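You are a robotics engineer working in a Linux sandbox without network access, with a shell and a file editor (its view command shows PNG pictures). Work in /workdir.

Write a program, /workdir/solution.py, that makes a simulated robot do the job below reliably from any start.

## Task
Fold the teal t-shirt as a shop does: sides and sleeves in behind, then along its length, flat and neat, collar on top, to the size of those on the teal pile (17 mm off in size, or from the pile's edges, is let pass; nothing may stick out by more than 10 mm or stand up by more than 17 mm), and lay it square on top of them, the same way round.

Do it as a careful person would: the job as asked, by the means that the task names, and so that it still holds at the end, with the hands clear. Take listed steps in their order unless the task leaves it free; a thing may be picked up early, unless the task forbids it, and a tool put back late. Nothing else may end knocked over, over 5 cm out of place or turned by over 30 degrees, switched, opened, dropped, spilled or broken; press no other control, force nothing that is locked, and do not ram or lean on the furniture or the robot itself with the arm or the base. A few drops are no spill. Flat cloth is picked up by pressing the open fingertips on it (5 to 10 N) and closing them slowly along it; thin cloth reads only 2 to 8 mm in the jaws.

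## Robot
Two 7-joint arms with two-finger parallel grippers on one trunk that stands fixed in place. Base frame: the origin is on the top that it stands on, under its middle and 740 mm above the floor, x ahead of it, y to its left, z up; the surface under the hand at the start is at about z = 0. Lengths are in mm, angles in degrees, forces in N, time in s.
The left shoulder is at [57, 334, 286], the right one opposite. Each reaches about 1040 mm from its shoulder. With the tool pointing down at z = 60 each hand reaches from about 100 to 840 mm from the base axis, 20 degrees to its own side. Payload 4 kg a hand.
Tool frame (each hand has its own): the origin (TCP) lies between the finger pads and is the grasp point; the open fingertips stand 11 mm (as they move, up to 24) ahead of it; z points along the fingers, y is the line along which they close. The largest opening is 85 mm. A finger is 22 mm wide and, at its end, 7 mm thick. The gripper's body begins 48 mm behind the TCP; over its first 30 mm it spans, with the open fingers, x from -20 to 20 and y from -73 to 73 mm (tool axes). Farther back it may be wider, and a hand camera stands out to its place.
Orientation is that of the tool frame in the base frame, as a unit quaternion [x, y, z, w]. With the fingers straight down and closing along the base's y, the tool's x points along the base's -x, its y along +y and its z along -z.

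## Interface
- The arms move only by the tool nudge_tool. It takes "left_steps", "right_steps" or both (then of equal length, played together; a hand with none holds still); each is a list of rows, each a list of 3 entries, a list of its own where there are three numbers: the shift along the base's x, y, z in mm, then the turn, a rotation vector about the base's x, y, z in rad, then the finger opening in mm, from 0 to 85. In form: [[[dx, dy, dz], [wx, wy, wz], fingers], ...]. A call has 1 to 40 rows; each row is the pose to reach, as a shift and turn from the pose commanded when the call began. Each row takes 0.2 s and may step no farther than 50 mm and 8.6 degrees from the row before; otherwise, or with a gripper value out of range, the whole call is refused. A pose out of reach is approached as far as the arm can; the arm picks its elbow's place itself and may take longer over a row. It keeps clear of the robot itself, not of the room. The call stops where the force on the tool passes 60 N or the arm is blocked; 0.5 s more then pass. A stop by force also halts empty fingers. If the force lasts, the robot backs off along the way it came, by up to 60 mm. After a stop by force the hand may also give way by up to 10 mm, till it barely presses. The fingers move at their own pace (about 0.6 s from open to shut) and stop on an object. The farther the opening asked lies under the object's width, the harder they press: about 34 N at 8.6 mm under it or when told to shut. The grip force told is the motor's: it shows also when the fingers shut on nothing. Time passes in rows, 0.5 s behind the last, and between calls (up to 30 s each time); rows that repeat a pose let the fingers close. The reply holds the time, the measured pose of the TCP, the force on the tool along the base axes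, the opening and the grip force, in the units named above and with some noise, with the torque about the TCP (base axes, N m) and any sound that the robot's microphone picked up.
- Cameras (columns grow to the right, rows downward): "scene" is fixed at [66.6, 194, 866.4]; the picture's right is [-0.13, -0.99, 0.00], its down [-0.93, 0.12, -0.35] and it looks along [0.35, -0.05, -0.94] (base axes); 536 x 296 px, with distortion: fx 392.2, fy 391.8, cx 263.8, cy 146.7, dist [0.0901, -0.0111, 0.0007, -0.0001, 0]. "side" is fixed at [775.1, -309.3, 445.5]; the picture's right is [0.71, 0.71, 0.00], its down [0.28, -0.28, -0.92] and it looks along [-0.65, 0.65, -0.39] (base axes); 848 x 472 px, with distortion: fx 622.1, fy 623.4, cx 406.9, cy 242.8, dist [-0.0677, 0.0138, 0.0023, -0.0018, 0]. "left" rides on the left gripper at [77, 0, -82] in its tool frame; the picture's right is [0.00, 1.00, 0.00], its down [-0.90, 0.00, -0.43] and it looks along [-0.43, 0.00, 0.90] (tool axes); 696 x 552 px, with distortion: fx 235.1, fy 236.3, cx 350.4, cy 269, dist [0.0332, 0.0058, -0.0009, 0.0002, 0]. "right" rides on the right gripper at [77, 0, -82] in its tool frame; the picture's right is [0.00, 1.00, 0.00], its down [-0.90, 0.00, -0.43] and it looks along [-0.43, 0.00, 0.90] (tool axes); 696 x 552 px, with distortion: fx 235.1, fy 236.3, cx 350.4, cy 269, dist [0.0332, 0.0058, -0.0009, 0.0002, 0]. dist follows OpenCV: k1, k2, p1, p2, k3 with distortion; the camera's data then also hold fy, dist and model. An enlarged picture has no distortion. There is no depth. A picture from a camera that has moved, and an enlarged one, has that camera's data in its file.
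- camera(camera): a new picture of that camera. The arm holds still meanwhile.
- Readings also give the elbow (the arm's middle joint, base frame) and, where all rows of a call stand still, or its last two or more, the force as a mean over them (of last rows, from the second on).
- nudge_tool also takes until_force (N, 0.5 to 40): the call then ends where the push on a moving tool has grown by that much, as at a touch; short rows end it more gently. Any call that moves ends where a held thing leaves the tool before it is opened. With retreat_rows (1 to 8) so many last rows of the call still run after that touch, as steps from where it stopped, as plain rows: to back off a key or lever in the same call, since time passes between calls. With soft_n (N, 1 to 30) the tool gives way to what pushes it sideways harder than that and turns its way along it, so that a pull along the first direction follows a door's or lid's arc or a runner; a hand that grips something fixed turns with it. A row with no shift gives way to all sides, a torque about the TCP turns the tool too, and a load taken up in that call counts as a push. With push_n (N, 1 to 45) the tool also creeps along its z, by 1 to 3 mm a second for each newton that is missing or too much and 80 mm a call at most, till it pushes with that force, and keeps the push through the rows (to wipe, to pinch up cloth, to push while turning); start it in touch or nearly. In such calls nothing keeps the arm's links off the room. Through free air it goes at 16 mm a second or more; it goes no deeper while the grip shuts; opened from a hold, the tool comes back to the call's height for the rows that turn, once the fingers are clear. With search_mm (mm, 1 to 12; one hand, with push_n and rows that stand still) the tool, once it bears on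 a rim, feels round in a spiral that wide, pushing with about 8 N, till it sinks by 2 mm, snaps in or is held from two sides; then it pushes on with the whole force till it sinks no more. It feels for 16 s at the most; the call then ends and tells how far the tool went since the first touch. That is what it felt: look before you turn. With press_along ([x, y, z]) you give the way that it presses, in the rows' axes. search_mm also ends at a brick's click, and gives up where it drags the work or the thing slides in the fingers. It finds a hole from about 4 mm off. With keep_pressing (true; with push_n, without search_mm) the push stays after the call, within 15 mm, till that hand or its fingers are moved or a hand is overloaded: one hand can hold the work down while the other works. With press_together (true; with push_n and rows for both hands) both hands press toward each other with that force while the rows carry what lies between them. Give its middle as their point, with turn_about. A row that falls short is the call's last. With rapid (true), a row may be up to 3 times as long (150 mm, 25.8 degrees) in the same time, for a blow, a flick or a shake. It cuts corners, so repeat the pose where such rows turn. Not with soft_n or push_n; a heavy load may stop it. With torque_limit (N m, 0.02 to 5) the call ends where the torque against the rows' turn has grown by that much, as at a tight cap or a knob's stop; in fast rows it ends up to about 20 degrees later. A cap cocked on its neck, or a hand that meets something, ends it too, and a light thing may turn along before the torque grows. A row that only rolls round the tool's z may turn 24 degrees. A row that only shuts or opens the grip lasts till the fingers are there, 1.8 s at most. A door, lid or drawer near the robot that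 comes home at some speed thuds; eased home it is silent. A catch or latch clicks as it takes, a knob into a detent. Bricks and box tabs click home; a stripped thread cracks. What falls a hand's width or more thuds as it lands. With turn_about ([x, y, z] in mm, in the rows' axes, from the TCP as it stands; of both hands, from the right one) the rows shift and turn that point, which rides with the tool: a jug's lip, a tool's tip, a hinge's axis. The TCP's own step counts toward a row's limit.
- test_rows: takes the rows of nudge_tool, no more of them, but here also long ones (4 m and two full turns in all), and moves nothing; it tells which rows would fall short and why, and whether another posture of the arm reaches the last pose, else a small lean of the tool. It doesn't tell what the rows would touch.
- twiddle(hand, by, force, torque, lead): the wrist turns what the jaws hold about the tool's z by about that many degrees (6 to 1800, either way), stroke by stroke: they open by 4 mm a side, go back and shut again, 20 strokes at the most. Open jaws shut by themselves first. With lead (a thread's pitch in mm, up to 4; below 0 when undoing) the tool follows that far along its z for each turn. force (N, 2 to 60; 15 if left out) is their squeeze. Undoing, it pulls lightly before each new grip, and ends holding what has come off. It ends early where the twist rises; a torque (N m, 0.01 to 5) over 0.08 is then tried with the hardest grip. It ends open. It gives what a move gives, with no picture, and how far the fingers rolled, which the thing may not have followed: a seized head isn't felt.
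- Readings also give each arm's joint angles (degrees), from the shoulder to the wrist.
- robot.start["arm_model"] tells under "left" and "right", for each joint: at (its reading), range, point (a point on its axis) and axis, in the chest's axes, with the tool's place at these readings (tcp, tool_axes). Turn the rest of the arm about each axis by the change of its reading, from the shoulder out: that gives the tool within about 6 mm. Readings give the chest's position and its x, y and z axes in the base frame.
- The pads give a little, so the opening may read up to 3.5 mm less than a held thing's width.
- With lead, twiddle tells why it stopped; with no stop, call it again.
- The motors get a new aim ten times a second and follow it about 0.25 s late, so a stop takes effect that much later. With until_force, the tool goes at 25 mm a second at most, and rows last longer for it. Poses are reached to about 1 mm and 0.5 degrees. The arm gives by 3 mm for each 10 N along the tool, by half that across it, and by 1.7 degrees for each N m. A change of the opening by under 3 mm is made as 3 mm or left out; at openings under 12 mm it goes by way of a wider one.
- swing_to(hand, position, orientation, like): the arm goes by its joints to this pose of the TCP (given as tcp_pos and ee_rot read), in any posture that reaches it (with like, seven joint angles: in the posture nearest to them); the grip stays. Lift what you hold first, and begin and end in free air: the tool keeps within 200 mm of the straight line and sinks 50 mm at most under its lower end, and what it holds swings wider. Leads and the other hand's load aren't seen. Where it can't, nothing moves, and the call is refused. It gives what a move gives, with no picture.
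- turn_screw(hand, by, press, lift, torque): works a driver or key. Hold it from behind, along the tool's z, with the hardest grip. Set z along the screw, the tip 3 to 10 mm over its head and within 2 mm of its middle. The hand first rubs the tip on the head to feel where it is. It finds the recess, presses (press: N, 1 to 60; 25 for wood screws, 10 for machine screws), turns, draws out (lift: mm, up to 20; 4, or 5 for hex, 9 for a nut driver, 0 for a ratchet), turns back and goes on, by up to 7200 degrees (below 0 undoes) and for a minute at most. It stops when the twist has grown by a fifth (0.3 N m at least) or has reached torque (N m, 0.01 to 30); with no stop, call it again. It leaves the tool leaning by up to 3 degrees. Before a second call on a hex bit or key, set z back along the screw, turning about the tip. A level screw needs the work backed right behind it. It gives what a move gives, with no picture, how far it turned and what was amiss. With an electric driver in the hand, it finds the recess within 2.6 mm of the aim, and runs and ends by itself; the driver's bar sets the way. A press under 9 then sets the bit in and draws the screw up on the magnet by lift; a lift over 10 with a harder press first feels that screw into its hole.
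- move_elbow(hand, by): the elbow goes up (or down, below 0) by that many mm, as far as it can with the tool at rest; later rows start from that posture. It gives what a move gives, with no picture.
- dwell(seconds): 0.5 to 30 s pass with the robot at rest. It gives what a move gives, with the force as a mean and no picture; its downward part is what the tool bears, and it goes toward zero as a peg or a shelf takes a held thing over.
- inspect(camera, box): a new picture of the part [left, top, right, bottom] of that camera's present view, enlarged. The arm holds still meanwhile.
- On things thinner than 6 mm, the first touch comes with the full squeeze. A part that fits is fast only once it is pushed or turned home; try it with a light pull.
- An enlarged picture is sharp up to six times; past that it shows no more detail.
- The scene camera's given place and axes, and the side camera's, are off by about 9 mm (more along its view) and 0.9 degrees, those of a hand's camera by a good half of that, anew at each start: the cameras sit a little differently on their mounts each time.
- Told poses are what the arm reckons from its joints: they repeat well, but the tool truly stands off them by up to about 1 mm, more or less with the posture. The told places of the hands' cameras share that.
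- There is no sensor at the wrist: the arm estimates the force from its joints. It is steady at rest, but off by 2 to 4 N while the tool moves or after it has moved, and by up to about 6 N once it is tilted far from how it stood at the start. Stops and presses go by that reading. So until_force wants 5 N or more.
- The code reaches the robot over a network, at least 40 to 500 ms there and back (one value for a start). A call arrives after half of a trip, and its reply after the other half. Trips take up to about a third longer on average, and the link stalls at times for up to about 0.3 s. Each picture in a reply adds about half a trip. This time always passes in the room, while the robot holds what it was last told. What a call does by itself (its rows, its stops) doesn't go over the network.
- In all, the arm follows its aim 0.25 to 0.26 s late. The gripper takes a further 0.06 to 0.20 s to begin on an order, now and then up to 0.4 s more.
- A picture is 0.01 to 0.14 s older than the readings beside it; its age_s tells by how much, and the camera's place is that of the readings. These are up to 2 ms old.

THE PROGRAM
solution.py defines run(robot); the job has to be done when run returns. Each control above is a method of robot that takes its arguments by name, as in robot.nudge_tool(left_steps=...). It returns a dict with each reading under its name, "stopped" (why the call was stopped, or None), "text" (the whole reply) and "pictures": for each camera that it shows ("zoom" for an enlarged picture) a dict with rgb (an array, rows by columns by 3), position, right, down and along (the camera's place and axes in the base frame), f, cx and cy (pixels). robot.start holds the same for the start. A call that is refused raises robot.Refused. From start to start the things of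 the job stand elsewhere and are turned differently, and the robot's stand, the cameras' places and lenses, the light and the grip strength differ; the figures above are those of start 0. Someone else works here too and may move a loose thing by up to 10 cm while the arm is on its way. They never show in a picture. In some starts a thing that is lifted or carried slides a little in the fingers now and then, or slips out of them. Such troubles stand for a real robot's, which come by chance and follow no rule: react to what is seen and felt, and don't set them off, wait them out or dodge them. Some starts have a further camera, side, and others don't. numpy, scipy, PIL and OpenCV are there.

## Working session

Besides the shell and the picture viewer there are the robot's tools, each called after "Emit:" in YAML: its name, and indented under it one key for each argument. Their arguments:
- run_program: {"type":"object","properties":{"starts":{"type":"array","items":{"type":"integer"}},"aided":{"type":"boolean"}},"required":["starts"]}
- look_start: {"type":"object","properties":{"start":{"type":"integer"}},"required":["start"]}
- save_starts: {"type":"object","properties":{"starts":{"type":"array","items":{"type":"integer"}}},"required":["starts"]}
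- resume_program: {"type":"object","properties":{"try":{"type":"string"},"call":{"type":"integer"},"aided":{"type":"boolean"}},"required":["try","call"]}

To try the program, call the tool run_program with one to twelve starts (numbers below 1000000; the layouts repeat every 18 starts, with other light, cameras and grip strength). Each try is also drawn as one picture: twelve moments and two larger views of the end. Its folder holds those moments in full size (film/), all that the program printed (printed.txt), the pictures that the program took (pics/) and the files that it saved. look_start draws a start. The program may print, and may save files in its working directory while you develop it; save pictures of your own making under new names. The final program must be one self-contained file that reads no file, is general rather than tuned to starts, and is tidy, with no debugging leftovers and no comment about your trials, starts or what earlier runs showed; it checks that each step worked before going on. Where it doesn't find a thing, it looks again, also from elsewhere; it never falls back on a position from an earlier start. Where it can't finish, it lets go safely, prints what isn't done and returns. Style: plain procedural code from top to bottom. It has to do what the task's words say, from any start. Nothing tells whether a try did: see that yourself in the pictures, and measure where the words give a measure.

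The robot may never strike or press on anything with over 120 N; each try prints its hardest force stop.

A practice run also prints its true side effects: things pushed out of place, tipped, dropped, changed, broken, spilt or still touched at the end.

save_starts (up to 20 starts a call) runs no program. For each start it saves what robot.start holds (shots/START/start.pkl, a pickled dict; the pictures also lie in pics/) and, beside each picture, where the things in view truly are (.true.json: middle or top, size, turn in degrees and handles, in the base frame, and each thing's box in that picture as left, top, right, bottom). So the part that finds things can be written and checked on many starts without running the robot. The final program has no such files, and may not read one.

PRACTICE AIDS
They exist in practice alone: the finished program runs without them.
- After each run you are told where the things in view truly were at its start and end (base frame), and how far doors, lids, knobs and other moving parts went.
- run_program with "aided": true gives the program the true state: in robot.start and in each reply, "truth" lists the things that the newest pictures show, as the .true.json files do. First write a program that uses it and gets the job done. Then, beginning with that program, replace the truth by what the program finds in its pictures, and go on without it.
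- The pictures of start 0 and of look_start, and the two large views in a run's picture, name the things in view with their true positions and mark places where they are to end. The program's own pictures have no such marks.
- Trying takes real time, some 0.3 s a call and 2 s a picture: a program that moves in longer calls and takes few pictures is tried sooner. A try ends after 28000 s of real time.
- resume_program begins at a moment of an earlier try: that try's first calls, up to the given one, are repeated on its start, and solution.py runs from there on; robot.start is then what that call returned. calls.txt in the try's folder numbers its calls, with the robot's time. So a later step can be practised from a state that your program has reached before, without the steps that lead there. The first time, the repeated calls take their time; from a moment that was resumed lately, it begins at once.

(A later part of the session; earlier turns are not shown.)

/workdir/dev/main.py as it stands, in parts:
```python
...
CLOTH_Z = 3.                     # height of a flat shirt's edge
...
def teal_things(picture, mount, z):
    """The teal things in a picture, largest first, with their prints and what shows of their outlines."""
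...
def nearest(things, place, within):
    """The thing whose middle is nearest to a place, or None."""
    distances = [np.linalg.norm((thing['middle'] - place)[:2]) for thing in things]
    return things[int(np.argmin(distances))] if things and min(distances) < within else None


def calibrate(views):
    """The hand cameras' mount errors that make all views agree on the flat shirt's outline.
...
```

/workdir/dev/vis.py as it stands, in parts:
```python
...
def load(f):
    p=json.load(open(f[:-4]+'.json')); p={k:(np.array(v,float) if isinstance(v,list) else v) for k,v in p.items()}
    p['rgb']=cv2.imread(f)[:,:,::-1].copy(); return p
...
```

Emit:
run_program:
  starts: [3264,3265,3266,3267,3268,3269,3270,3271,3272,3273,3274,3275]
  aided: true

```text
start 3264: the program ran to its end; ended at 357 s after 125 calls; force stops 0; side effects: none; picture: runs/026_start3264/film.png
truly, at the start (base frame, mm): teal t-shirt middle [320.0, 54.0, 2.0], its own corners (two of the hem, then the upper outer ends) [[568.0, -87.0, 2.0], [532.0, 244.0, 2.0], [179.0, 293.0, 3.0], [235.0, -208.0, 2.0]], the middle of its top edge [118.0, 33.0, 2.0], 100% lying open; folded teal t-shirt middle [312.0, -365.0, 31.0], turned 117.0 degrees; folded teal t-shirt middle [300.0, -359.0, 10.0], turned 114.0 degrees
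truly, at the end (base frame, mm): teal t-shirt middle [320.0, -359.0, 53.0], its own corners (two of the hem, then the upper outer ends) [[232.0, -400.0, 50.0], [226.0, -396.0, 57.0], [301.0, -429.0, 56.0], [290.0, -389.0, 50.0]], the middle of its top edge [221.0, -406.0, 57.0], 27% lying open; folded teal t-shirt middle [313.0, -365.0, 31.0], turned 117.0 degrees; folded teal t-shirt middle [300.0, -359.0, 10.0], turned 114.0 degrees
The shirt is folded and lies square on the pile.

start 3265: the program ran to its end; ended at 342 s after 122 calls; force stops 0; side effects: none; picture: runs/026_start3265/film.png
truly, at the start (base frame, mm): teal t-shirt middle [352.0, 103.0, 2.0], its own corners (two of the hem, then the upper outer ends) [[584.0, -63.0, 2.0], [583.0, 270.0, 2.0], [236.0, 354.0, 3.0], [238.0, -150.0, 3.0]], the middle of its top edge [149.0, 102.0, 2.0], 100% lying open; folded teal t-shirt middle [321.0, -362.0, 31.0], turned 61.0 degrees; folded teal t-shirt middle [318.0, -355.0, 10.0], turned 58.0 degrees
truly, at the end (base frame, mm): teal t-shirt middle [331.0, -371.0, 54.0], its own corners (two of the hem, then the upper outer ends) [[232.0, -335.0, 44.0], [252.0, -333.0, 53.0], [267.0, -392.0, 60.0], [295.0, -353.0, 54.0]], the middle of its top edge [236.0, -318.0, 55.0], 27% lying open; folded teal t-shirt middle [321.0, -362.0, 31.0], turned 61.0 degrees; folded teal t-shirt middle [318.0, -355.0, 10.0], turned 58.0 degrees
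The shirt is folded and lies square on the pile.

start 3266: the program ran to its end; ended at 315 s after 122 calls; force stops 0; side effects: none; picture: runs/026_start3266/film.png
truly, at the start (base frame, mm): teal t-shirt middle [342.0, 27.0, 2.0], its own corners (two of the hem, then the upper outer ends) [[579.0, -131.0, 2.0], [567.0, 201.0, 2.0], [218.0, 275.0, 3.0], [234.0, -226.0, 4.0]], the middle of its top edge [139.0, 19.0, 2.0], 100% lying open; folded teal t-shirt middle [312.0, -354.0, 31.0], turned 76.0 degrees; folded teal t-shirt middle [304.0, -342.0, 10.0], turned 74.0 degrees
truly, at the end (base frame, mm): teal t-shirt middle [322.0, -362.0, 53.0], its own corners (two of the hem, then the upper outer ends) [[221.0, -357.0, 48.0], [227.0, -325.0, 55.0], [271.0, -416.0, 56.0], [275.0, -346.0, 48.0]], the middle of its top edge [215.0, -333.0, 58.0], 27% lying open; folded teal t-shirt middle [312.0, -354.0, 31.0], turned 76.0 degrees; folded teal t-shirt middle [304.0, -342.0, 10.0], turned 74.0 degrees
The shirt is folded and lies square on the pile.

start 3267: the program ran to its end; ended at 337 s after 128 calls; force stops 0; side effects: none; picture: runs/026_start3267/film.png
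truly, at the start (base frame, mm): teal t-shirt middle [299.0, 94.0, 2.0], its own corners (two of the hem, then the upper outer ends) [[538.0, -62.0, 2.0], [522.0, 271.0, 2.0], [173.0, 340.0, 3.0], [196.0, -164.0, 3.0]], the middle of its top edge [96.0, 84.0, 2.0], 100% lying open; folded teal t-shirt middle [338.0, -391.0, 31.0], turned 95.0 degrees; folded teal t-shirt middle [325.0, -388.0, 10.0], turned 93.0 degrees
truly, at the end (base frame, mm): teal t-shirt middle [350.0, -393.0, 54.0], its own corners (two of the hem, then the upper outer ends) [[248.0, -404.0, 53.0], [257.0, -397.0, 56.0], [317.0, -459.0, 59.0], [294.0, -397.0, 47.0]], the middle of its top edge [242.0, -401.0, 58.0], 26% lying open; folded teal t-shirt middle [338.0, -391.0, 31.0], turned 95.0 degrees; folded teal t-shirt middle [325.0, -388.0, 10.0], turned 93.0 degrees
The shirt is folded and lies square on the pile.

start 3268: the program ran to its end; ended at 340 s after 122 calls; force stops 0; side effects: none; picture: runs/026_start3268/film.png
truly, at the start (base frame, mm): teal t-shirt middle [301.0, 80.0, 2.0], its own corners (two of the hem, then the upper outer ends) [[515.0, -108.0, 2.0], [547.0, 223.0, 2.0], [211.0, 342.0, 3.0], [163.0, -161.0, 3.0]], the middle of its top edge [99.0, 99.0, 2.0], 100% lying open; folded teal t-shirt middle [317.0, -397.0, 31.0], turned 102.0 degrees; folded teal t-shirt middle [303.0, -398.0, 10.0], turned 99.0 degrees
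truly, at the end (base frame, mm): teal t-shirt middle [327.0, -399.0, 53.0], its own corners (two of the hem, then the upper outer ends) [[232.0, -421.0, 46.0], [232.0, -410.0, 49.0], [295.0, -470.0, 56.0], [280.0, -401.0, 54.0]], the middle of its top edge [221.0, -428.0, 52.0], 27% lying open; folded teal t-shirt middle [317.0, -397.0, 31.0], turned 102.0 degrees; folded teal t-shirt middle [303.0, -398.0, 10.0], turned 99.0 degrees
The shirt is folded and lies square on the pile.

start 3269: the program ran to its end; ended at 326 s after 122 calls; force stops 0; side effects: none; picture: runs/026_start3269/film.png
truly, at the start (base frame, mm): teal t-shirt middle [370.0, 97.0, 2.0], its own corners (two of the hem, then the upper outer ends) [[611.0, -56.0, 2.0], [591.0, 276.0, 2.0], [241.0, 342.0, 3.0], [270.0, -162.0, 3.0]], the middle of its top edge [167.0, 85.0, 2.0], 100% lying open; folded teal t-shirt middle [342.0, -350.0, 31.0], turned 94.0 degrees; folded teal t-shirt middle [329.0, -344.0, 10.0], turned 91.0 degrees
truly, at the end (base frame, mm): teal t-shirt middle [355.0, -350.0, 53.0], its own corners (two of the hem, then the upper outer ends) [[249.0, -379.0, 49.0], [250.0, -332.0, 48.0], [320.0, -410.0, 56.0], [312.0, -367.0, 46.0]], the middle of its top edge [246.0, -356.0, 49.0], 26% lying open; folded teal t-shirt middle [342.0, -350.0, 31.0], turned 94.0 degrees; folded teal t-shirt middle [329.0, -344.0, 10.0], turned 91.0 degrees
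The shirt is folded and lies square on the pile.

start 3270: the program ran to its end; ended at 312 s after 116 calls; force stops 0; side effects: none; picture: runs/026_start3270/film.png
truly, at the start (base frame, mm): teal t-shirt middle [355.0, 99.0, 2.0], its own corners (two of the hem, then the upper outer ends) [[605.0, -38.0, 2.0], [565.0, 292.0, 2.0], [212.0, 336.0, 2.0], [272.0, -165.0, 3.0]], the middle of its top edge [154.0, 75.0, 2.0], 100% lying open; folded teal t-shirt middle [339.0, -390.0, 31.0], turned 92.0 degrees; folded teal t-shirt middle [328.0, -383.0, 10.0], turned 89.0 degrees
truly, at the end (base frame, mm): teal t-shirt middle [345.0, -390.0, 52.0], its own corners (two of the hem, then the upper outer ends) [[241.0, -399.0, 55.0], [240.0, -370.0, 52.0], [291.0, -440.0, 57.0], [293.0, -359.0, 51.0]], the middle of its top edge [241.0, -400.0, 59.0], 28% lying open; folded teal t-shirt middle [339.0, -390.0, 31.0], turned 92.0 degrees; folded teal t-shirt middle [328.0, -383.0, 10.0], turned 89.0 degrees
The shirt is folded and lies square on the pile.

start 3271: the program ran to its end; ended at 360 s after 122 calls; force stops 0; side effects: none; picture: runs/026_start3271/film.png
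truly, at the start (base frame, mm): teal t-shirt middle [361.0, 96.0, 2.0], its own corners (two of the hem, then the upper outer ends) [[607.0, -47.0, 2.0], [576.0, 284.0, 2.0], [223.0, 336.0, 3.0], [271.0, -166.0, 3.0]], the middle of its top edge [159.0, 77.0, 2.0], 100% lying open; folded teal t-shirt middle [328.0, -420.0, 31.0], turned 91.0 degrees; folded teal t-shirt middle [317.0, -412.0, 10.0], turned 89.0 degrees
truly, at the end (base frame, mm): teal t-shirt middle [338.0, -420.0, 54.0], its own corners (two of the hem, then the upper outer ends) [[238.0, -437.0, 46.0], [246.0, -404.0, 48.0], [287.0, -479.0, 59.0], [291.0, -401.0, 55.0]], the middle of its top edge [232.0, -428.0, 46.0], 27% lying open; folded teal t-shirt middle [328.0, -420.0, 31.0], turned 91.0 degrees; folded teal t-shirt middle [317.0, -412.0, 10.0], turned 89.0 degrees
The shirt is folded and lies square on the pile.

start 3272: the program ran to its end; ended at 316 s after 122 calls; force stops 0; side effects: none; picture: runs/026_start3272/film.png
truly, at the start (base frame, mm): teal t-shirt middle [344.0, 73.0, 2.0], its own corners (two of the hem, then the upper outer ends) [[584.0, -81.0, 2.0], [566.0, 251.0, 2.0], [216.0, 318.0, 3.0], [243.0, -186.0, 3.0]], the middle of its top edge [141.0, 62.0, 2.0], 100% lying open; folded teal t-shirt middle [378.0, -401.0, 31.0], turned 122.0 degrees; folded teal t-shirt middle [366.0, -397.0, 10.0], turned 119.0 degrees
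truly, at the end (base frame, mm): teal t-shirt middle [385.0, -398.0, 52.0], its own corners (two of the hem, then the upper outer ends) [[294.0, -450.0, 52.0], [285.0, -438.0, 52.0], [379.0, -473.0, 57.0], [320.0, -379.0, 53.0]], the middle of its top edge [296.0, -459.0, 54.0], 27% lying open; folded teal t-shirt middle [378.0, -401.0, 31.0], turned 122.0 degrees; folded teal t-shirt middle [366.0, -397.0, 10.0], turned 119.0 degrees
The shirt is folded and lies square on the pile.

start 3273: the program ran to its end; ended at 331 s after 122 calls; force stops 0; side effects: none; picture: runs/026_start3273/film.png
truly, at the start (base frame, mm): teal t-shirt middle [386.0, 96.0, 2.0], its own corners (two of the hem, then the upper outer ends) [[623.0, -64.0, 2.0], [612.0, 269.0, 2.0], [264.0, 344.0, 3.0], [279.0, -160.0, 3.0]], the middle of its top edge [183.0, 89.0, 2.0], 100% lying open; folded teal t-shirt middle [390.0, -340.0, 31.0], turned 104.0 degrees; folded teal t-shirt middle [377.0, -341.0, 10.0], turned 101.0 degrees
truly, at the end (base frame, mm): teal t-shirt middle [399.0, -337.0, 53.0], its own corners (two of the hem, then the upper outer ends) [[299.0, -369.0, 50.0], [297.0, -348.0, 52.0], [364.0, -400.0, 60.0], [358.0, -362.0, 50.0]], the middle of its top edge [291.0, -358.0, 53.0], 27% lying open; folded teal t-shirt middle [390.0, -340.0, 31.0], turned 104.0 degrees; folded teal t-shirt middle [377.0, -341.0, 10.0], turned 101.0 degrees
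The shirt is folded and lies square on the pile.

start 3274: the program ran to its end; ended at 315 s after 116 calls; force stops 0; side effects: none; picture: runs/026_start3274/film.png
truly, at the start (base frame, mm): teal t-shirt middle [381.0, 65.0, 2.0], its own corners (two of the hem, then the upper outer ends) [[619.0, -93.0, 2.0], [606.0, 240.0, 2.0], [256.0, 312.0, 3.0], [276.0, -192.0, 3.0]], the middle of its top edge [178.0, 57.0, 2.0], 100% lying open; folded teal t-shirt middle [337.0, -411.0, 31.0], turned 95.0 degrees; folded teal t-shirt middle [323.0, -407.0, 10.0], turned 92.0 degrees
truly, at the end (base frame, mm): teal t-shirt middle [345.0, -413.0, 52.0], its own corners (two of the hem, then the upper outer ends) [[249.0, -447.0, 45.0], [238.0, -399.0, 52.0], [308.0, -474.0, 57.0], [292.0, -393.0, 51.0]], the middle of its top edge [237.0, -418.0, 54.0], 27% lying open; folded teal t-shirt middle [337.0, -411.0, 31.0], turned 95.0 degrees; folded teal t-shirt middle [323.0, -407.0, 10.0], turned 92.0 degrees
The shirt is folded and lies square on the pile.

start 3275: the program ran to its end; ended at 337 s after 128 calls; force stops 0; side effects: none; picture: runs/026_start3275/film.png
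truly, at the start (base frame, mm): teal t-shirt middle [322.0, 71.0, 2.0], its own corners (two of the hem, then the upper outer ends) [[509.0, -144.0, 2.0], [586.0, 179.0, 2.0], [269.0, 343.0, 3.0], [152.0, -147.0, 3.0]], the middle of its top edge [125.0, 118.0, 2.0], 100% lying open; folded teal t-shirt middle [326.0, -382.0, 31.0], turned 65.0 degrees; folded teal t-shirt middle [322.0, -376.0, 10.0], turned 63.0 degrees
truly, at the end (base frame, mm): teal t-shirt middle [334.0, -390.0, 53.0], its own corners (two of the hem, then the upper outer ends) [[246.0, -348.0, 47.0], [248.0, -334.0, 52.0], [267.0, -426.0, 60.0], [299.0, -351.0, 51.0]], the middle of its top edge [233.0, -347.0, 55.0], 27% lying open; folded teal t-shirt middle [326.0, -382.0, 31.0], turned 65.0 degrees; folded teal t-shirt middle [322.0, -376.0, 10.0], turned 63.0 degrees
The shirt is folded and lies square on the pile.
```

```bash
cd /workdir; python3 dev/lines.py 026; python3 dev/extent.py 026; python3 dev/final_view.py /tmp/f026.png 026
```

```text
026 3264   82   87 |   79   88 |   93   85  158  167 |   95   88  163  168 |   93   97  190    5   72
026 3265   86   87 |   78   91 |   89   86  164  168 |   88   89  173  172 |   90   93  184   -3   71
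026 3266   83   88 |   78   92 |   93   86  168  170 |   93   87  174  174 |   97   91  188   -3   70
026 3267   84   86 |   80   90 |   87   86  168  168 |   88   90  173  174 |   96   87  188   -2   72
026 3268   82   86 |   79   91 |   89   88  158  167 |   92   88  168  172 |   92   97  189  -10   72
026 3269   82   85 |   81   92 |   89   85  162  170 |   90   87  173  174 |   93   97  189    1   70
026 3270   83   87 |   77   90 |   94   87  157  169 |   95   92  163  171 |   97  106  203   -7   67
026 3271   83   87 |   78   92 |   90   87  165  169 |   92   90  172  175 |   94  101  195   -6   72
026 3272   83   87 |   77   89 |   90   86  163  166 |   91   88  165  169 |   94   99  194   -6   67
026 3273   83   87 |   81   91 |   88   87  161  167 |   91   88  173  172 |   96   91  187    6   72
026 3274   82   88 |   83   91 |   90   87  162  167 |   92   88  171  170 |  102   95  197    2   69
026 3275   85   88 |   81   91 |   90   87  166  172 |   94   87  176  175 |   93   97  190   -8   69
         h1   s1 |   h2   s2 |   sR   sL   wH   wM |   sR   sL   wH   wM |   fR   fL    W neck  top
  3264   113  -123  -110   102   -88   236   190   175   180   189     2     7
  3265   118  -112  -101    90   -94   230   184   175   181   180    -3    -1
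  3266   118  -120  -107    88  -100   238   188   179   183   187    -4    -7
  3267   117  -118  -105    90   -98   235   188   175   181   183     2    -7
  3268   118  -119  -105    87  -102   237   189   173   181   189     0    -8
  3269   118  -116   -98    98   -92   234   189   173   180   188     2     4
  3270   114  -125  -109    99  -104   239   203   173   187   202    -1    -2
  3271   116  -115   -98    95  -100   231   195   178   185   194     1    -2
  3272   114  -120  -107    93  -100   234   194   170   180   193    -1    -3
  3273   114  -122  -106    97   -90   237   187   173   181   187    -1     4
  3274   114  -123  -106    97  -100   236   197   174   188   195     1    -1
  3275   116  -124  -107    89  -101   240   190   176   182   190    -3    -6
        fold  tips  neck  left right     L     W    wF    wM    wS    cF    cS
   026   116  -120  -105    94   -97   236   191   174   182   190    -0    -2
    sd   1.9   3.8   3.7   4.7   4.9   2.8   4.9   2.4   2.7   5.7   2.1   4.4
```

View /tmp/f026.png

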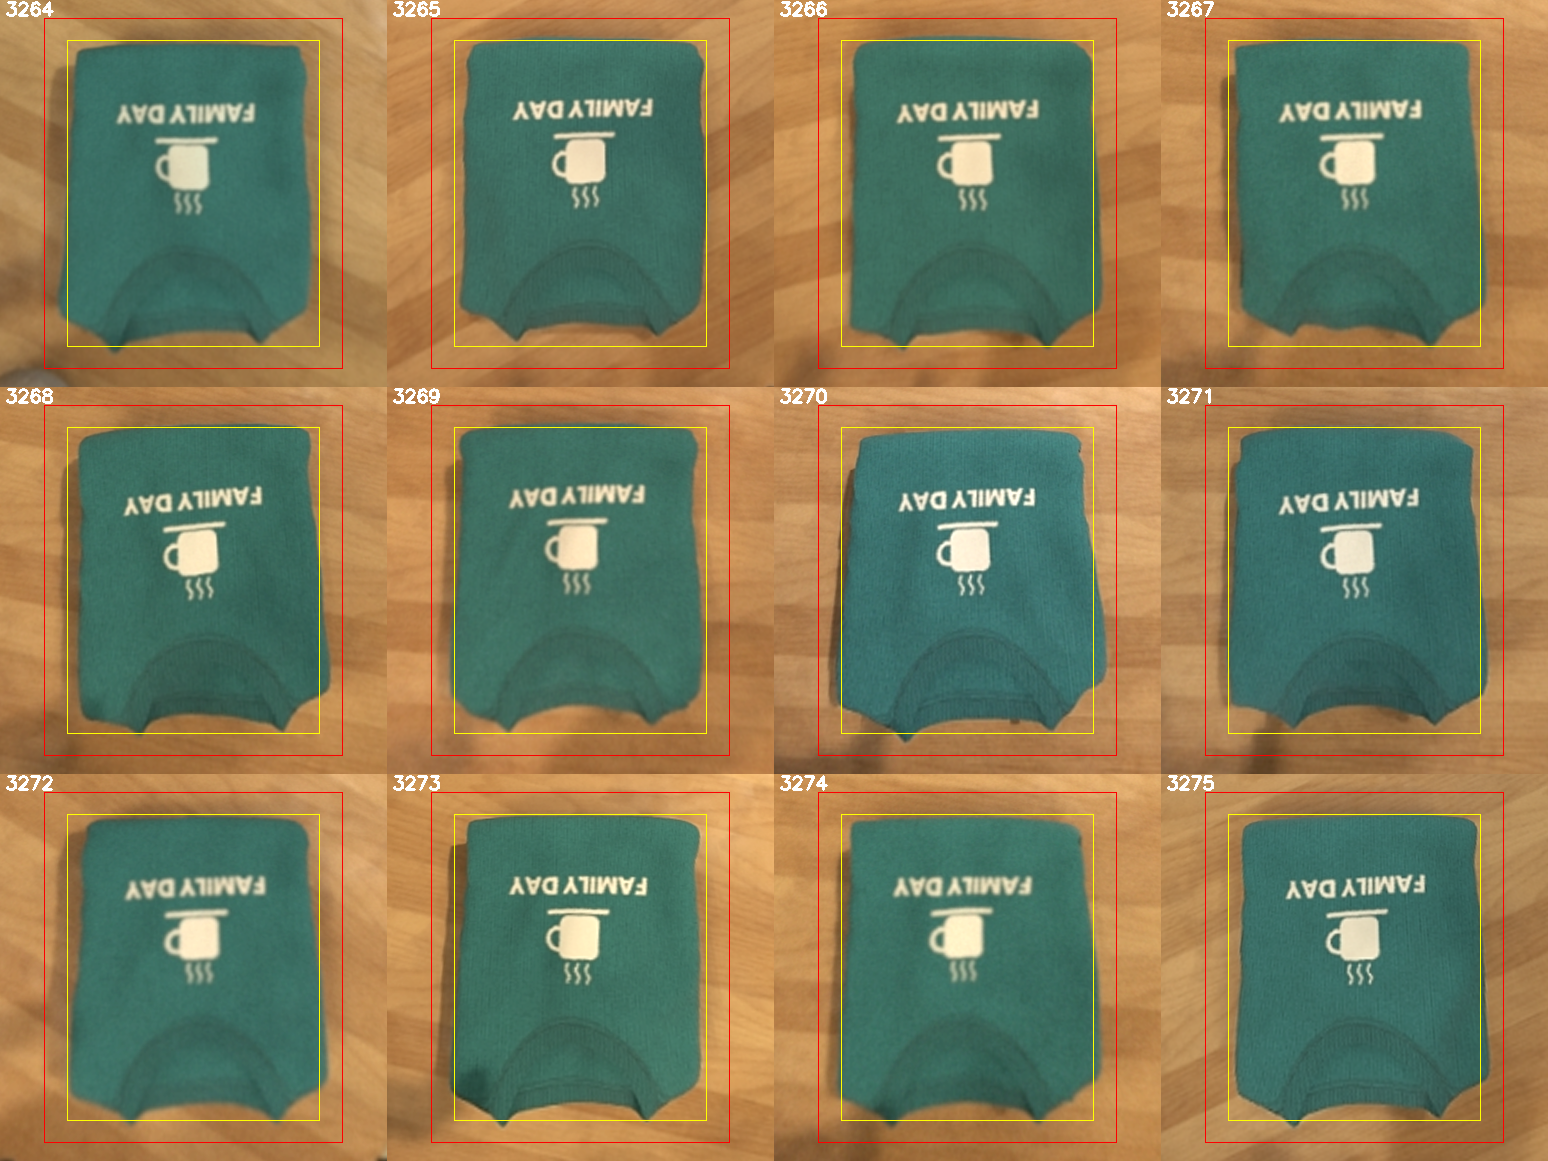

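```bash
cd /workdir; cp dev/main.py dev/main026.py; cp dev/main.py solution.py; sed -n 405,690p solution.py; cat > dev/mkstate.py <<'E'
# rebuild the camera mounts of runs of the clean program from their survey pictures
import os,sys,glob,pickle; sys.path.insert(0,'dev')
from vis import load
from main import *
for d in sorted(glob.glob('runs/%s_start*'%sys.argv[1])):
    F=[f for f in sorted(glob.glob(d+'/pics/*.png')) if not os.path.basename(f).startswith('000') and f.endswith(('_left.png','_right.png'))][:6]
    views=[]; mid=None
    for f in F:
        p=load(f); t=teal_things(p,np.zeros(6),CLOTH_Z); s=t[0] if mid is None else nearest(t,mid,220)
        if mid is None: mid=s['middle']
        if s and len(s['edge'])>200: views.append((f.split('_')[-1][:-4],p,s))
    m,mis=calibrate(views); pickle.dump((m,None),open(d+'/state.pkl','wb')); print(d[-4:],len(views),round(mis,2),end='; ')
E
```

```text
        move(robot, state, [grip(touch, width)], 7.)
        rows = [[[0, 0, 0], [0, 0, 0], gap] for gap in (width, width / 2, 0)]
        state['reading'] = robot.nudge_tool(left_steps=rows, right_steps=rows, push_n=8.5, press_along=[0, 0, -1])
        if thinnest_grip(state) >= (enough if width == opening else 2.8):
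            return True
        move(robot, state, [in_place(state, width)])
        move(robot, state, [in_place(state, width, 20)])
    return False


def pat(robot, state, spots, turn, low):
    """Press the shut fingertips down to the height `low` on each hand's spots, one after the other."""
    def over(i, rise):
        return {hand: (places[i] + (low + rise) * UP, turn, 0.) for hand, places in spots.items()}

    count = len(next(iter(spots.values())))
    must_move(robot, state, [over(0, 100), over(0, 40)])
    for i in range(0, count, 3):
        poses = [over(spot, rise) for spot in range(i, min(i + 3, count)) for rise in (40, 12, 5, 0, 0, 0, 40)]
        if not move(robot, state, poses, 49.):
            must_move(robot, state, [{hand: in_place(state, 0, 40)[hand] for hand in spots}])
    must_move(robot, state, [over(-1, 100)])


def draw_forward(robot, state, shirt):
    """Press on both corners of the hem and slide the shirt away from the trunk."""
    way = np.array([NEAREST_X + 10 - shirt['outline'][:, 0].min(), 0, 0])
    corners = dict(zip(HANDS, edges_at(shirt, 15, 60) + [-22, 22]))

    def over(z, shift):
        return {hand: (place_on(shirt, 24, corners[hand]) + shift + z * UP, tool(180), 0.) for hand in HANDS}

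    must_move(robot, state, [over(190, 0 * way), over(14, 0 * way)])
    move(robot, state, [over(0, 0 * way)], 7.)
    move(robot, state, [over(0, way)], 8., push_n=7., press_along=[0, 0, -1])
    must_move(robot, state, [in_place(state, 0, 40), in_place(state, 0, 130)])
    state['shirt_place'] = state['shirt_place'] + way


def collar_middle(shirt):
    """Where the middle between the collar's two corners lies, across the shirt."""
    chest = (shirt['print'] - shirt['end']) @ shirt['side']
    reaches = [np.where(np.abs(shirt['across'] - chest - aside) < 35, shirt['back'], 0) for aside in (50, -50)]
    return np.mean([shirt['across'][back > back.max() - 1.5].mean() for back in reaches])


def side_pinches(shirt, whole, half, sign):
    """The two places on a side's fold line that are pinched, at the hem and at the shoulder."""
    left, right = edges_at(shirt, 15, 70)
    hem = left - whole['half'] + sign * (half - TAPER)
    if sign > 0:
        hem = max(hem, right + 2 * half - 25)
    shoulder = collar_middle(shirt) + sign * (half + TAPER)
    return {'left': place_on(shirt, ends_at(shirt, hem)[0] + 20, hem),
            'right': place_on(shirt, ends_at(shirt, shoulder)[1] - 22, shoulder)}


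def fold_side(robot, state, shirt, whole, half, sign):
    """Fold one side and its sleeve in behind; sign is 1 for the robot's left and -1 for its right."""
    places = side_pinches(shirt, whole, half, sign)
    ahead, out = shirt['ahead'], sign * shirt['side']
    turn = tool(180 + bearing(ahead))
    ridge = SIDE_OPENING / 2 - 3
    # Only the sleeve needs the whole swing; at the hem it would pull the first fold open.
    swing = {'left': (whole['span'] - half) * (0.9 if sign > 0 else 1), 'right': whole['span'] - half}

    def grip(z, opening=0., outward=0., taut=0., wide=0., high=0.):
        return {hand: (places[hand] + (z + high * swing[hand]) * UP + (outward + wide * swing[hand]) * out
                       + SIGN[hand] * taut * ahead, turn, opening) for hand in HANDS}

    must_move(robot, state, [grip(190, SIDE_OPENING), grip(35, SIDE_OPENING)])
    if not still_there(robot, state, shirt) or not pinch(robot, state, grip, SIDE_OPENING, 2.8):
        must_move(robot, state, [grip(150, SIDE_OPENING)])
        return

    arc = [(-0.44, 0.74), (-1.06, 1.14), (-1.01, 0.97), (-0.79, 0.82), (-0.62, 0.53), (-0.27, 0.36)]
    # The first fold also draws the shirt to where the right hand reaches its other shoulder well.
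    drag = np.clip(min(places['right'][1] + 60, places['left'][1] + 100), 25, 110) if sign < 0 else 25.
    move(robot, state, [grip(15)])
    for offset in (0, 60):
        drag = max(drag, offset + 25)
        poses = [grip(-ridge, 0, offset, 6, wide, high) for wide, high in arc]
        poses += [grip(26, 0, offset + 10 - ridge, 6), grip(18, 0, drag - 8 - ridge, 6), grip(8, 0, drag - ridge, 6)]
        if move(robot, state, poses, 36.):
            break
    else:
        raise RuntimeError('the hands could not carry the side over')
    move(robot, state, [in_place(state, SIDE_OPENING, 2)] * 2 + [in_place(state, SIDE_OPENING, 45)], 20.)
    must_move(robot, state, [in_place(state, SIDE_OPENING, 100)])
    state['shirt_place'] = state['shirt_place'] + (drag - 30) * out


def sticks_out(shirt, half, sign):
    """Whether cloth lies well beyond a side's fold line, judged from the print in the chest's middle."""
    middle = (shirt['print'] - shirt['end']) @ shirt['side']
    return (sign * (shirt['across'] - middle)).max() > half + 32


def fold_side_until_in(robot, state, shirt, whole, half, sign):
    """Fold a side, and again if it still shows; gives the shirt as it lies then."""
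    for _ in range(4):
        fold_side(robot, state, shirt, whole, half, sign)
        shirt = find_shirt(robot, state, FOLD_Z, 0.5 if sign < 0 else 0.85)
        if not sticks_out(shirt, half, sign):
            return shirt
    raise RuntimeError(f"the {'left' if sign > 0 else 'right'} side and sleeve could not be folded in")


def crease(robot, state, shirt, sign, inset, first):
    """Pat along a side's fold, `inset` from its edge and from `first` behind the hem on, so that it stays shut."""
    spots = []
    for back in np.linspace(first, shirt['length'] - 34, 18):
        left, right = edges_at(shirt, back - 15, back + 15)
        spots.append(place_on(shirt, back, left - inset if sign > 0 else right + inset))
    pat(robot, state, {'left': spots[:9], 'right': spots[9:]}, tool(180 + bearing(shirt['ahead'])), 1.5)


def fold_sides(robot, state, pile):
    """Fold both sides in, to the pile's width, and crease them."""
    shirt = find_shirt(robot, state, CLOTH_Z, 0.5)
    for _ in range(2):
        if shirt['outline'][:, 0].min() < NEAREST_X - 15:
            draw_forward(robot, state, shirt)
            shirt = find_shirt(robot, state, CLOTH_Z, 0.5)
    whole = {'half': np.ptp(edges_at(shirt, 20, 150)) / 2, 'span': np.ptp(shirt['across']) / 2}
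    half = (pile['width'] - SIDE_SPREADING) / 2
    shirt = fold_side_until_in(robot, state, shirt, whole, half, -1)
    crease(robot, state, shirt, -1, 8, 14)
    strip = fold_side_until_in(robot, state, find_shirt(robot, state, FOLD_Z, 0.5), whole, half, 1)
    for inset, first in ((13, 14), (4, 8)):
        for sign in (-1, 1):
            crease(robot, state, strip, sign, inset, first)


def hanging(middle, ahead, z, spread, opening=0., tuck=0., tilts=(0., 0.)):
    """Both hands on the fold across the shirt, wrists leaning apart and tilted toward `ahead`."""
    side, pose = np.cross(UP, ahead), {}
    for hand, tilt in zip(HANDS, tilts):
        lean = PINCH_LEAN[hand] + tuck
        turn = Rot.from_rotvec(np.radians(tilt) * side) * tool(bearing(side), SIGN[hand] * lean * side)
        tip = middle + SIGN[hand] * (spread - 0.28 * tuck) * side + (z + 11 * np.sin(np.radians(lean))) * UP
        pose[hand] = (tip, turn, opening)
    return pose


def way_to_pile(robot, state, start, pile, drop, spread):
    """Poses that carry the hanging shirt to the pile, and those that lay it down, within reach."""
    ridge = LENGTH_OPENING / 2 - 4
    ways = []
    for back, low, tilts in ((20, -18, (25, 35)), (8, -10, (25, 40)), (8, -10, (15, 35)), (8, -10, (35, 45)),
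                             (-5, 5, (25, 40)), (-5, 5, (10, 30)), (-15, 15, (30, 45))):
        tilts, top = np.array(tilts), pile['top'] + 5

        def over(back, z, share, tuck=TUCK):
            return hanging(place_on(pile, back + 2, -1), pile['ahead'], top + z, spread, 0, tuck,
                           share * tilts + (1 - share) * np.array([0, 20]))

        carry = [over(pile['length'] + back, drop + 45, 1), over(pile['length'] + back, drop + low - 15, 1)]
        lay = [over(0.77 * pile['length'], 0.76 * drop, 0.8), over(0.4 * pile['length'], 0.43 * drop, 0.4),
               over(ridge, 18, 0, 0)]
        text = robot.test_rows(**rows_through_few(state, [start] + carry + lay))['text']
        if 'fall short' not in text:
            return carry, lay
        ways.append((carry, lay))
    return ways[-1]


def rows_through_few(state, poses):
    """One long row for each pose, for a test of reach."""
    rows = {hand + '_steps': [] for hand in HANDS}
    for pose in poses:
        for hand, (tip, turn, opening) in pose.items():
            shift = tip - FINGERTIPS * turn.apply(UP) - state['reading'][hand + '_tcp_pos']
            twist = (turn * tip_pose(state, hand)[1].inv()).as_rotvec()
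            rows[hand + '_steps'].append([shift.tolist(), twist.tolist(), float(opening)])
    return rows


def fold_onto_pile(robot, state, strip, pile):
    """Fold the strip along its length and lay it on the pile; tells whether it was picked up."""
    line = strip['length'] - pile['length'] + LENGTH_SPREADING
    left, right = edges_at(strip, line - 40, line + 40)
    middle, ahead = place_on(strip, line, (left + right) / 2), strip['ahead']
    spread = (left - right) / 2 - PINCH_INSET
    drop = strip['length'] - line - (LENGTH_OPENING / 2 - 4)

    def grip(z, opening):
        return hanging(middle, ahead, z, spread, opening)

    must_move(robot, state, [hanging(middle, ahead, 220, 130, LENGTH_OPENING), grip(60, LENGTH_OPENING)])
    lifted = hanging(middle, ahead, pile['top'] + drop + 30, spread + 2, 0, TUCK)
    carry, lay = way_to_pile(robot, state, lifted, pile, drop, spread + 2)
    if not still_there(robot, state, strip) or not pinch(robot, state, grip, LENGTH_OPENING, 5.5):
        must_move(robot, state, [hanging(middle, ahead, 220, 130, LENGTH_OPENING)])
        return False

    move(robot, state, [grip(20, 0), hanging(middle, ahead, 130, spread + 2, 0, TUCK), lifted], 36.)
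    if thinnest_grip(state) < 1:
        raise RuntimeError('the shirt slipped from the fingers as it was lifted')
    move(robot, state, carry[:1], 40.)
    things = teal_things(photograph(robot, 'left'), state['mounts']['left'], pile['top'] - 8)
    now = moved_onto(pile, np.vstack([thing['edge'] for thing in things])) if things else pile
    if now is not pile:
        pile.update(now)
        carry, lay = way_to_pile(robot, state, carry[0], pile, drop, spread + 2)
        move(robot, state, carry[:1], 40.)
    move(robot, state, carry[1:], 40.)
    if thinnest_grip(state) < 1:
        raise RuntimeError('the shirt slipped from the fingers on the way to the pile')
    must_move(robot, state, lay, 36.)
    loose = in_place(state, 44, 4)
    clear = {hand: (tip + 36 * UP + 10 * pile['ahead'], turn, 44) for hand, (tip, turn, _) in loose.items()}
    move(robot, state, [loose, loose, clear], 20.)
    must_move(robot, state, [hanging(place_on(pile, 40, 0), pile['ahead'], pile['top'] + 165, 110, 44)])
    return True


def over_pile(pile):
    """The right hand's pose for a look at the pile from above."""
    x, y, _ = place_on(pile, pile['length'] / 2 - 5, 0)
    return {'right': down_at(x, y, pile['top'] + 230, 180 + bearing(pile['ahead']))}


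def flatten(robot, state, pile):
    """Pat the folded shirt flat; each pat draws it a little, so they go to its two sides by turns."""
    move(robot, state, [dict(over_pile(pile), left=down_at(430, 100, 300, 90))])
    edge, backs = pile['width'] / 2 - 18, np.linspace(16, pile['length'] - 40, 7)
    spots = [(back, (-1) ** i * across) for i, back in enumerate(backs[::-1]) for across in (edge, -edge)]
    spots += [(16, share * edge) for share in (-0.6, -0.2, 0.2, 0.6)]
    spots += [(back, (-1) ** i * across) for i, back in enumerate(backs[2:6]) for across in (28, -28)]
    spots += [(back, 0) for back in backs[1:]]
    turn = tool(180 + bearing(pile['ahead']), 12 * heading(0))
    pat(robot, state, {'right': [place_on(pile, *spot) for spot in spots]}, turn, pile['top'] + 18)


def check_result(robot, state, pile):
    """Look at the folded shirt from above; gives what is amiss with it."""
    must_move(robot, state, [over_pile(pile)])
    things = teal_things(photograph(robot, 'right'), state['mounts']['right'], pile['top'] + 18)
    packet = nearest(things, pile['middle'], 120)
    if not packet or packet['print'] is None:
        return ['the shirt does not show face up on the pile']
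    back, across = (pile['end'] - packet['outline']) @ pile['ahead'], (packet['outline'] - pile['end']) @ pile['side']
    off = {'folded edge': -back.min(), 'collar edge': back.max() - pile['length'],
           'left edge': across.max() - pile['width'] / 2, 'right edge': -across.min() - pile['width'] / 2,
           'length': np.ptp(back) - pile['length'], 'width': np.ptp(across) - pile['width']}
    return [f"its {name} is {value:+.0f} mm off the pile's" for name, value in off.items() if abs(value) > TOLERANCE]


def let_go(robot, state):
    """Set down whatever the hands hold and take them clear of it."""
    try:
        if min(tip_pose(state, hand)[0][2] for hand in HANDS) > 80 and thinnest_grip(state) < 15:
            move(robot, state, [in_place(state, 0, 80 - min(tip_pose(state, hand)[0][2] for hand in HANDS))], 30.)
        move(robot, state, [in_place(state, 60)] * 2)
        move(robot, state, [in_place(state, 60, max(0, 200 - min(tip_pose(state, hand)[0][2] for hand in HANDS)))])
    except robot.Refused as refusal:
        print('The hands could not be taken clear:', refusal)


def run(robot):
    state = {'reading': robot.start}
    try:
        face_the_table(robot, state)
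        survey(robot, state)
        fold_sides(robot, state, find_pile(robot, state))
        for _ in range(3):
            pile = find_pile(robot, state)
            if fold_onto_pile(robot, state, find_shirt(robot, state, FOLD_Z, 0.85), pile):
                break
        else:
            raise RuntimeError('the shirt could not be picked up for the fold along its length')
        flatten(robot, state, pile)
        faults = check_result(robot, state, pile)
    except (RuntimeError, robot.Refused) as trouble:
        print('Not done: the shirt is not folded onto the pile, because', trouble)
        let_go(robot, state)
        return
    if faults:
        print('Not done as asked: the shirt lies on the pile, but', '; '.join(faults))
    else:
        print('The shirt is folded and lies square on the pile.')
```

Emit:
run_program:
  starts: [5400,5401,5402,5403,5404,5405,5406,5407,5408,5409,5410,5411]

```text
start 5400: the program ran to its end; ended at 303 s after 105 calls; force stops 0; side effects: none; picture: runs/027_start5400/film.png
truly, at the start (base frame, mm): teal t-shirt middle [371.0, 119.0, 2.0], its own corners (two of the hem, then the upper outer ends) [[597.0, -54.0, 2.0], [608.0, 278.0, 2.0], [264.0, 375.0, 3.0], [248.0, -129.0, 3.0]], the middle of its top edge [168.0, 126.0, 2.0], 100% lying open; folded teal t-shirt middle [419.0, -300.0, 31.0], turned 110.0 degrees; folded teal t-shirt middle [406.0, -298.0, 10.0], turned 107.0 degrees
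truly, at the end (base frame, mm): teal t-shirt middle [427.0, -295.0, 53.0], its own corners (two of the hem, then the upper outer ends) [[344.0, -358.0, 53.0], [322.0, -312.0, 49.0], [390.0, -353.0, 66.0], [384.0, -323.0, 48.0]], the middle of its top edge [317.0, -319.0, 49.0], 28% lying open; folded teal t-shirt middle [420.0, -300.0, 31.0], turned 110.0 degrees; folded teal t-shirt middle [406.0, -298.0, 10.0], turned 107.0 degrees
The shirt is folded and lies square on the pile.

start 5401: the program ran to its end; ended at 290 s after 111 calls; force stops 0; side effects: none; picture: runs/027_start5401/film.png
truly, at the start (base frame, mm): teal t-shirt middle [301.0, 131.0, 2.0], its own corners (two of the hem, then the upper outer ends) [[541.0, -24.0, 2.0], [524.0, 308.0, 2.0], [174.0, 377.0, 3.0], [199.0, -127.0, 3.0]], the middle of its top edge [98.0, 120.0, 2.0], 100% lying open; folded teal t-shirt middle [351.0, -311.0, 31.0], turned 80.0 degrees; folded teal t-shirt middle [343.0, -297.0, 10.0], turned 77.0 degrees
truly, at the end (base frame, mm): teal t-shirt middle [360.0, -314.0, 52.0], its own corners (two of the hem, then the upper outer ends) [[261.0, -296.0, 56.0], [261.0, -277.0, 55.0], [296.0, -358.0, 57.0], [319.0, -264.0, 51.0]], the middle of its top edge [254.0, -297.0, 60.0], 28% lying open; folded teal t-shirt middle [351.0, -311.0, 31.0], turned 80.0 degrees; folded teal t-shirt middle [343.0, -297.0, 10.0], turned 77.0 degrees
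The shirt is folded and lies square on the pile.

start 5402: the program ran to its end; ended at 305 s after 111 calls; force stops 0; side effects: none; picture: runs/027_start5402/film.png
truly, at the start (base frame, mm): teal t-shirt middle [339.0, 79.0, 2.0], its own corners (two of the hem, then the upper outer ends) [[542.0, -121.0, 2.0], [593.0, 208.0, 2.0], [265.0, 346.0, 3.0], [187.0, -153.0, 3.0]], the middle of its top edge [138.0, 110.0, 2.0], 100% lying open; folded teal t-shirt middle [336.0, -401.0, 31.0], turned 86.0 degrees; folded teal t-shirt middle [326.0, -388.0, 10.0], turned 84.0 degrees
truly, at the end (base frame, mm): teal t-shirt middle [344.0, -402.0, 54.0], its own corners (two of the hem, then the upper outer ends) [[251.0, -403.0, 53.0], [256.0, -400.0, 52.0], [283.0, -437.0, 59.0], [296.0, -409.0, 47.0]], the middle of its top edge [236.0, -392.0, 50.0], 27% lying open; folded teal t-shirt middle [336.0, -401.0, 31.0], turned 86.0 degrees; folded teal t-shirt middle [326.0, -388.0, 10.0], turned 84.0 degrees
The shirt is folded and lies square on the pile.

start 5403: the program ran to its end; ended at 315 s after 105 calls; force stops 0; side effects: none; picture: runs/027_start5403/film.png
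truly, at the start (base frame, mm): teal t-shirt middle [387.0, 34.0, 2.0], its own corners (two of the hem, then the upper outer ends) [[614.0, -139.0, 2.0], [623.0, 194.0, 2.0], [279.0, 289.0, 3.0], [266.0, -215.0, 3.0]], the middle of its top edge [184.0, 39.0, 2.0], 100% lying open; folded teal t-shirt middle [342.0, -345.0, 31.0], turned 117.0 degrees; folded teal t-shirt middle [330.0, -340.0, 10.0], turned 115.0 degrees
truly, at the end (base frame, mm): teal t-shirt middle [352.0, -342.0, 53.0], its own corners (two of the hem, then the upper outer ends) [[274.0, -402.0, 45.0], [249.0, -374.0, 49.0], [338.0, -414.0, 57.0], [291.0, -339.0, 51.0]], the middle of its top edge [254.0, -391.0, 53.0], 27% lying open; folded teal t-shirt middle [342.0, -345.0, 31.0], turned 117.0 degrees; folded teal t-shirt middle [330.0, -340.0, 10.0], turned 115.0 degrees
The shirt is folded and lies square on the pile.

start 5404: the program ran to its end; ended at 299 s after 111 calls; force stops 0; side effects: none; picture: runs/027_start5404/film.png
truly, at the start (base frame, mm): teal t-shirt middle [322.0, 59.0, 2.0], its own corners (two of the hem, then the upper outer ends) [[537.0, -128.0, 2.0], [568.0, 203.0, 2.0], [232.0, 321.0, 3.0], [184.0, -181.0, 3.0]], the middle of its top edge [120.0, 79.0, 2.0], 100% lying open; folded teal t-shirt middle [312.0, -357.0, 31.0], turned 65.0 degrees; folded teal t-shirt middle [308.0, -351.0, 10.0], turned 62.0 degrees
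truly, at the end (base frame, mm): teal t-shirt middle [319.0, -361.0, 52.0], its own corners (two of the hem, then the upper outer ends) [[226.0, -316.0, 55.0], [239.0, -297.0, 54.0], [245.0, -381.0, 56.0], [283.0, -311.0, 51.0]], the middle of its top edge [223.0, -314.0, 57.0], 27% lying open; folded teal t-shirt middle [312.0, -357.0, 31.0], turned 65.0 degrees; folded teal t-shirt middle [308.0, -351.0, 10.0], turned 62.0 degrees
The shirt is folded and lies square on the pile.

start 5405: the program ran to its end; ended at 328 s after 111 calls; force stops 0; side effects: none; picture: runs/027_start5405/film.png
truly, at the start (base frame, mm): teal t-shirt middle [324.0, 143.0, 2.0], its own corners (two of the hem, then the upper outer ends) [[560.0, -16.0, 2.0], [550.0, 316.0, 2.0], [201.0, 391.0, 3.0], [219.0, -112.0, 2.0]], the middle of its top edge [121.0, 136.0, 2.0], 100% lying open; folded teal t-shirt middle [418.0, -292.0, 31.0], turned 85.0 degrees; folded teal t-shirt middle [408.0, -278.0, 10.0], turned 82.0 degrees
truly, at the end (base frame, mm): teal t-shirt middle [428.0, -294.0, 53.0], its own corners (two of the hem, then the upper outer ends) [[331.0, -278.0, 46.0], [326.0, -266.0, 52.0], [383.0, -347.0, 57.0], [387.0, -250.0, 54.0]], the middle of its top edge [320.0, -282.0, 50.0], 27% lying open; folded teal t-shirt middle [418.0, -292.0, 31.0], turned 85.0 degrees; folded teal t-shirt middle [408.0, -278.0, 10.0], turned 82.0 degrees
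The shirt is folded and lies square on the pile.

start 5406: the program ran to its end; ended at 340 s after 114 calls; force stops 0; side effects: none; picture: runs/027_start5406/film.png
truly, at the start (base frame, mm): teal t-shirt middle [320.0, 54.0, 2.0], its own corners (two of the hem, then the upper outer ends) [[568.0, -87.0, 2.0], [533.0, 244.0, 2.0], [179.0, 293.0, 3.0], [235.0, -208.0, 2.0]], the middle of its top edge [118.0, 33.0, 2.0], 100% lying open; folded teal t-shirt middle [312.0, -365.0, 31.0], turned 117.0 degrees; folded teal t-shirt middle [300.0, -360.0, 10.0], turned 114.0 degrees
truly, at the end (base frame, mm): teal t-shirt middle [322.0, -358.0, 53.0], its own corners (two of the hem, then the upper outer ends) [[230.0, -432.0, 46.0], [226.0, -397.0, 51.0], [312.0, -426.0, 60.0], [286.0, -376.0, 50.0]], the middle of its top edge [222.0, -404.0, 52.0], 27% lying open; folded teal t-shirt middle [312.0, -365.0, 31.0], turned 117.0 degrees; folded teal t-shirt middle [300.0, -360.0, 10.0], turned 114.0 degrees
The shirt is folded and lies square on the pile.

start 5407: the program ran to its end; ended at 320 s after 105 calls; force stops 0; side effects: none; picture: runs/027_start5407/film.png
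truly, at the start (base frame, mm): teal t-shirt middle [352.0, 103.0, 2.0], its own corners (two of the hem, then the upper outer ends) [[584.0, -63.0, 2.0], [583.0, 270.0, 2.0], [236.0, 354.0, 3.0], [238.0, -150.0, 3.0]], the middle of its top edge [149.0, 102.0, 2.0], 100% lying open; folded teal t-shirt middle [321.0, -362.0, 31.0], turned 61.0 degrees; folded teal t-shirt middle [318.0, -355.0, 10.0], turned 58.0 degrees
truly, at the end (base frame, mm): teal t-shirt middle [327.0, -368.0, 52.0], its own corners (two of the hem, then the upper outer ends) [[224.0, -333.0, 50.0], [248.0, -294.0, 51.0], [257.0, -402.0, 56.0], [312.0, -309.0, 51.0]], the middle of its top edge [232.0, -317.0, 53.0], 27% lying open; folded teal t-shirt middle [321.0, -362.0, 31.0], turned 61.0 degrees; folded teal t-shirt middle [318.0, -355.0, 10.0], turned 58.0 degrees
The shirt is folded and lies square on the pile.

start 5408: the program ran to its end; ended at 314 s after 111 calls; force stops 0; side effects: none; picture: runs/027_start5408/film.png
truly, at the start (base frame, mm): teal t-shirt middle [342.0, 27.0, 2.0], its own corners (two of the hem, then the upper outer ends) [[579.0, -131.0, 2.0], [567.0, 201.0, 2.0], [218.0, 275.0, 3.0], [234.0, -226.0, 4.0]], the middle of its top edge [139.0, 19.0, 2.0], 100% lying open; folded teal t-shirt middle [312.0, -354.0, 31.0], turned 76.0 degrees; folded teal t-shirt middle [304.0, -342.0, 10.0], turned 74.0 degrees
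truly, at the end (base frame, mm): teal t-shirt middle [323.0, -356.0, 53.0], its own corners (two of the hem, then the upper outer ends) [[226.0, -355.0, 53.0], [227.0, -314.0, 52.0], [272.0, -407.0, 55.0], [271.0, -346.0, 51.0]], the middle of its top edge [217.0, -333.0, 58.0], 26% lying open; folded teal t-shirt middle [312.0, -354.0, 31.0], turned 76.0 degrees; folded teal t-shirt middle [304.0, -342.0, 10.0], turned 74.0 degrees
The shirt is folded and lies square on the pile.

start 5409: the program ran to its end; ended at 324 s after 111 calls; force stops 0; side effects: none; picture: runs/027_start5409/film.png
truly, at the start (base frame, mm): teal t-shirt middle [299.0, 94.0, 2.0], its own corners (two of the hem, then the upper outer ends) [[538.0, -62.0, 2.0], [522.0, 271.0, 2.0], [173.0, 340.0, 3.0], [196.0, -164.0, 3.0]], the middle of its top edge [96.0, 84.0, 2.0], 100% lying open; folded teal t-shirt middle [338.0, -391.0, 31.0], turned 95.0 degrees; folded teal t-shirt middle [325.0, -388.0, 10.0], turned 93.0 degrees
truly, at the end (base frame, mm): teal t-shirt middle [345.0, -391.0, 52.0], its own corners (two of the hem, then the upper outer ends) [[241.0, -411.0, 53.0], [245.0, -380.0, 52.0], [297.0, -450.0, 55.0], [299.0, -386.0, 49.0]], the middle of its top edge [238.0, -397.0, 53.0], 27% lying open; folded teal t-shirt middle [338.0, -391.0, 31.0], turned 95.0 degrees; folded teal t-shirt middle [325.0, -388.0, 10.0], turned 93.0 degrees
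The shirt is folded and lies square on the pile.

start 5410: the program ran to its end; ended at 300 s after 111 calls; force stops 0; side effects: none; picture: runs/027_start5410/film.png
truly, at the start (base frame, mm): teal t-shirt middle [301.0, 79.0, 2.0], its own corners (two of the hem, then the upper outer ends) [[515.0, -109.0, 2.0], [547.0, 223.0, 2.0], [211.0, 342.0, 3.0], [162.0, -161.0, 3.0]], the middle of its top edge [99.0, 99.0, 2.0], 100% lying open; folded teal t-shirt middle [317.0, -398.0, 31.0], turned 102.0 degrees; folded teal t-shirt middle [303.0, -398.0, 10.0], turned 99.0 degrees
truly, at the end (base frame, mm): teal t-shirt middle [326.0, -398.0, 54.0], its own corners (two of the hem, then the upper outer ends) [[224.0, -435.0, 50.0], [219.0, -396.0, 58.0], [298.0, -472.0, 61.0], [270.0, -411.0, 46.0]], the middle of its top edge [219.0, -415.0, 55.0], 26% lying open; folded teal t-shirt middle [317.0, -398.0, 31.0], turned 102.0 degrees; folded teal t-shirt middle [303.0, -398.0, 10.0], turned 99.0 degrees
The shirt is folded and lies square on the pile.

start 5411: the program ran to its end; ended at 312 s after 105 calls; force stops 0; side effects: none; picture: runs/027_start5411/film.png
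truly, at the start (base frame, mm): teal t-shirt middle [370.0, 96.0, 2.0], its own corners (two of the hem, then the upper outer ends) [[611.0, -57.0, 2.0], [592.0, 276.0, 2.0], [241.0, 342.0, 3.0], [270.0, -162.0, 3.0]], the middle of its top edge [167.0, 85.0, 2.0], 100% lying open; folded teal t-shirt middle [342.0, -350.0, 31.0], turned 94.0 degrees; folded teal t-shirt middle [328.0, -345.0, 10.0], turned 91.0 degrees
truly, at the end (base frame, mm): teal t-shirt middle [352.0, -348.0, 53.0], its own corners (two of the hem, then the upper outer ends) [[258.0, -361.0, 52.0], [244.0, -334.0, 55.0], [309.0, -404.0, 60.0], [299.0, -330.0, 53.0]], the middle of its top edge [244.0, -349.0, 57.0], 27% lying open; folded teal t-shirt middle [342.0, -350.0, 31.0], turned 94.0 degrees; folded teal t-shirt middle [328.0, -345.0, 10.0], turned 91.0 degrees
The shirt is folded and lies square on the pile.
```

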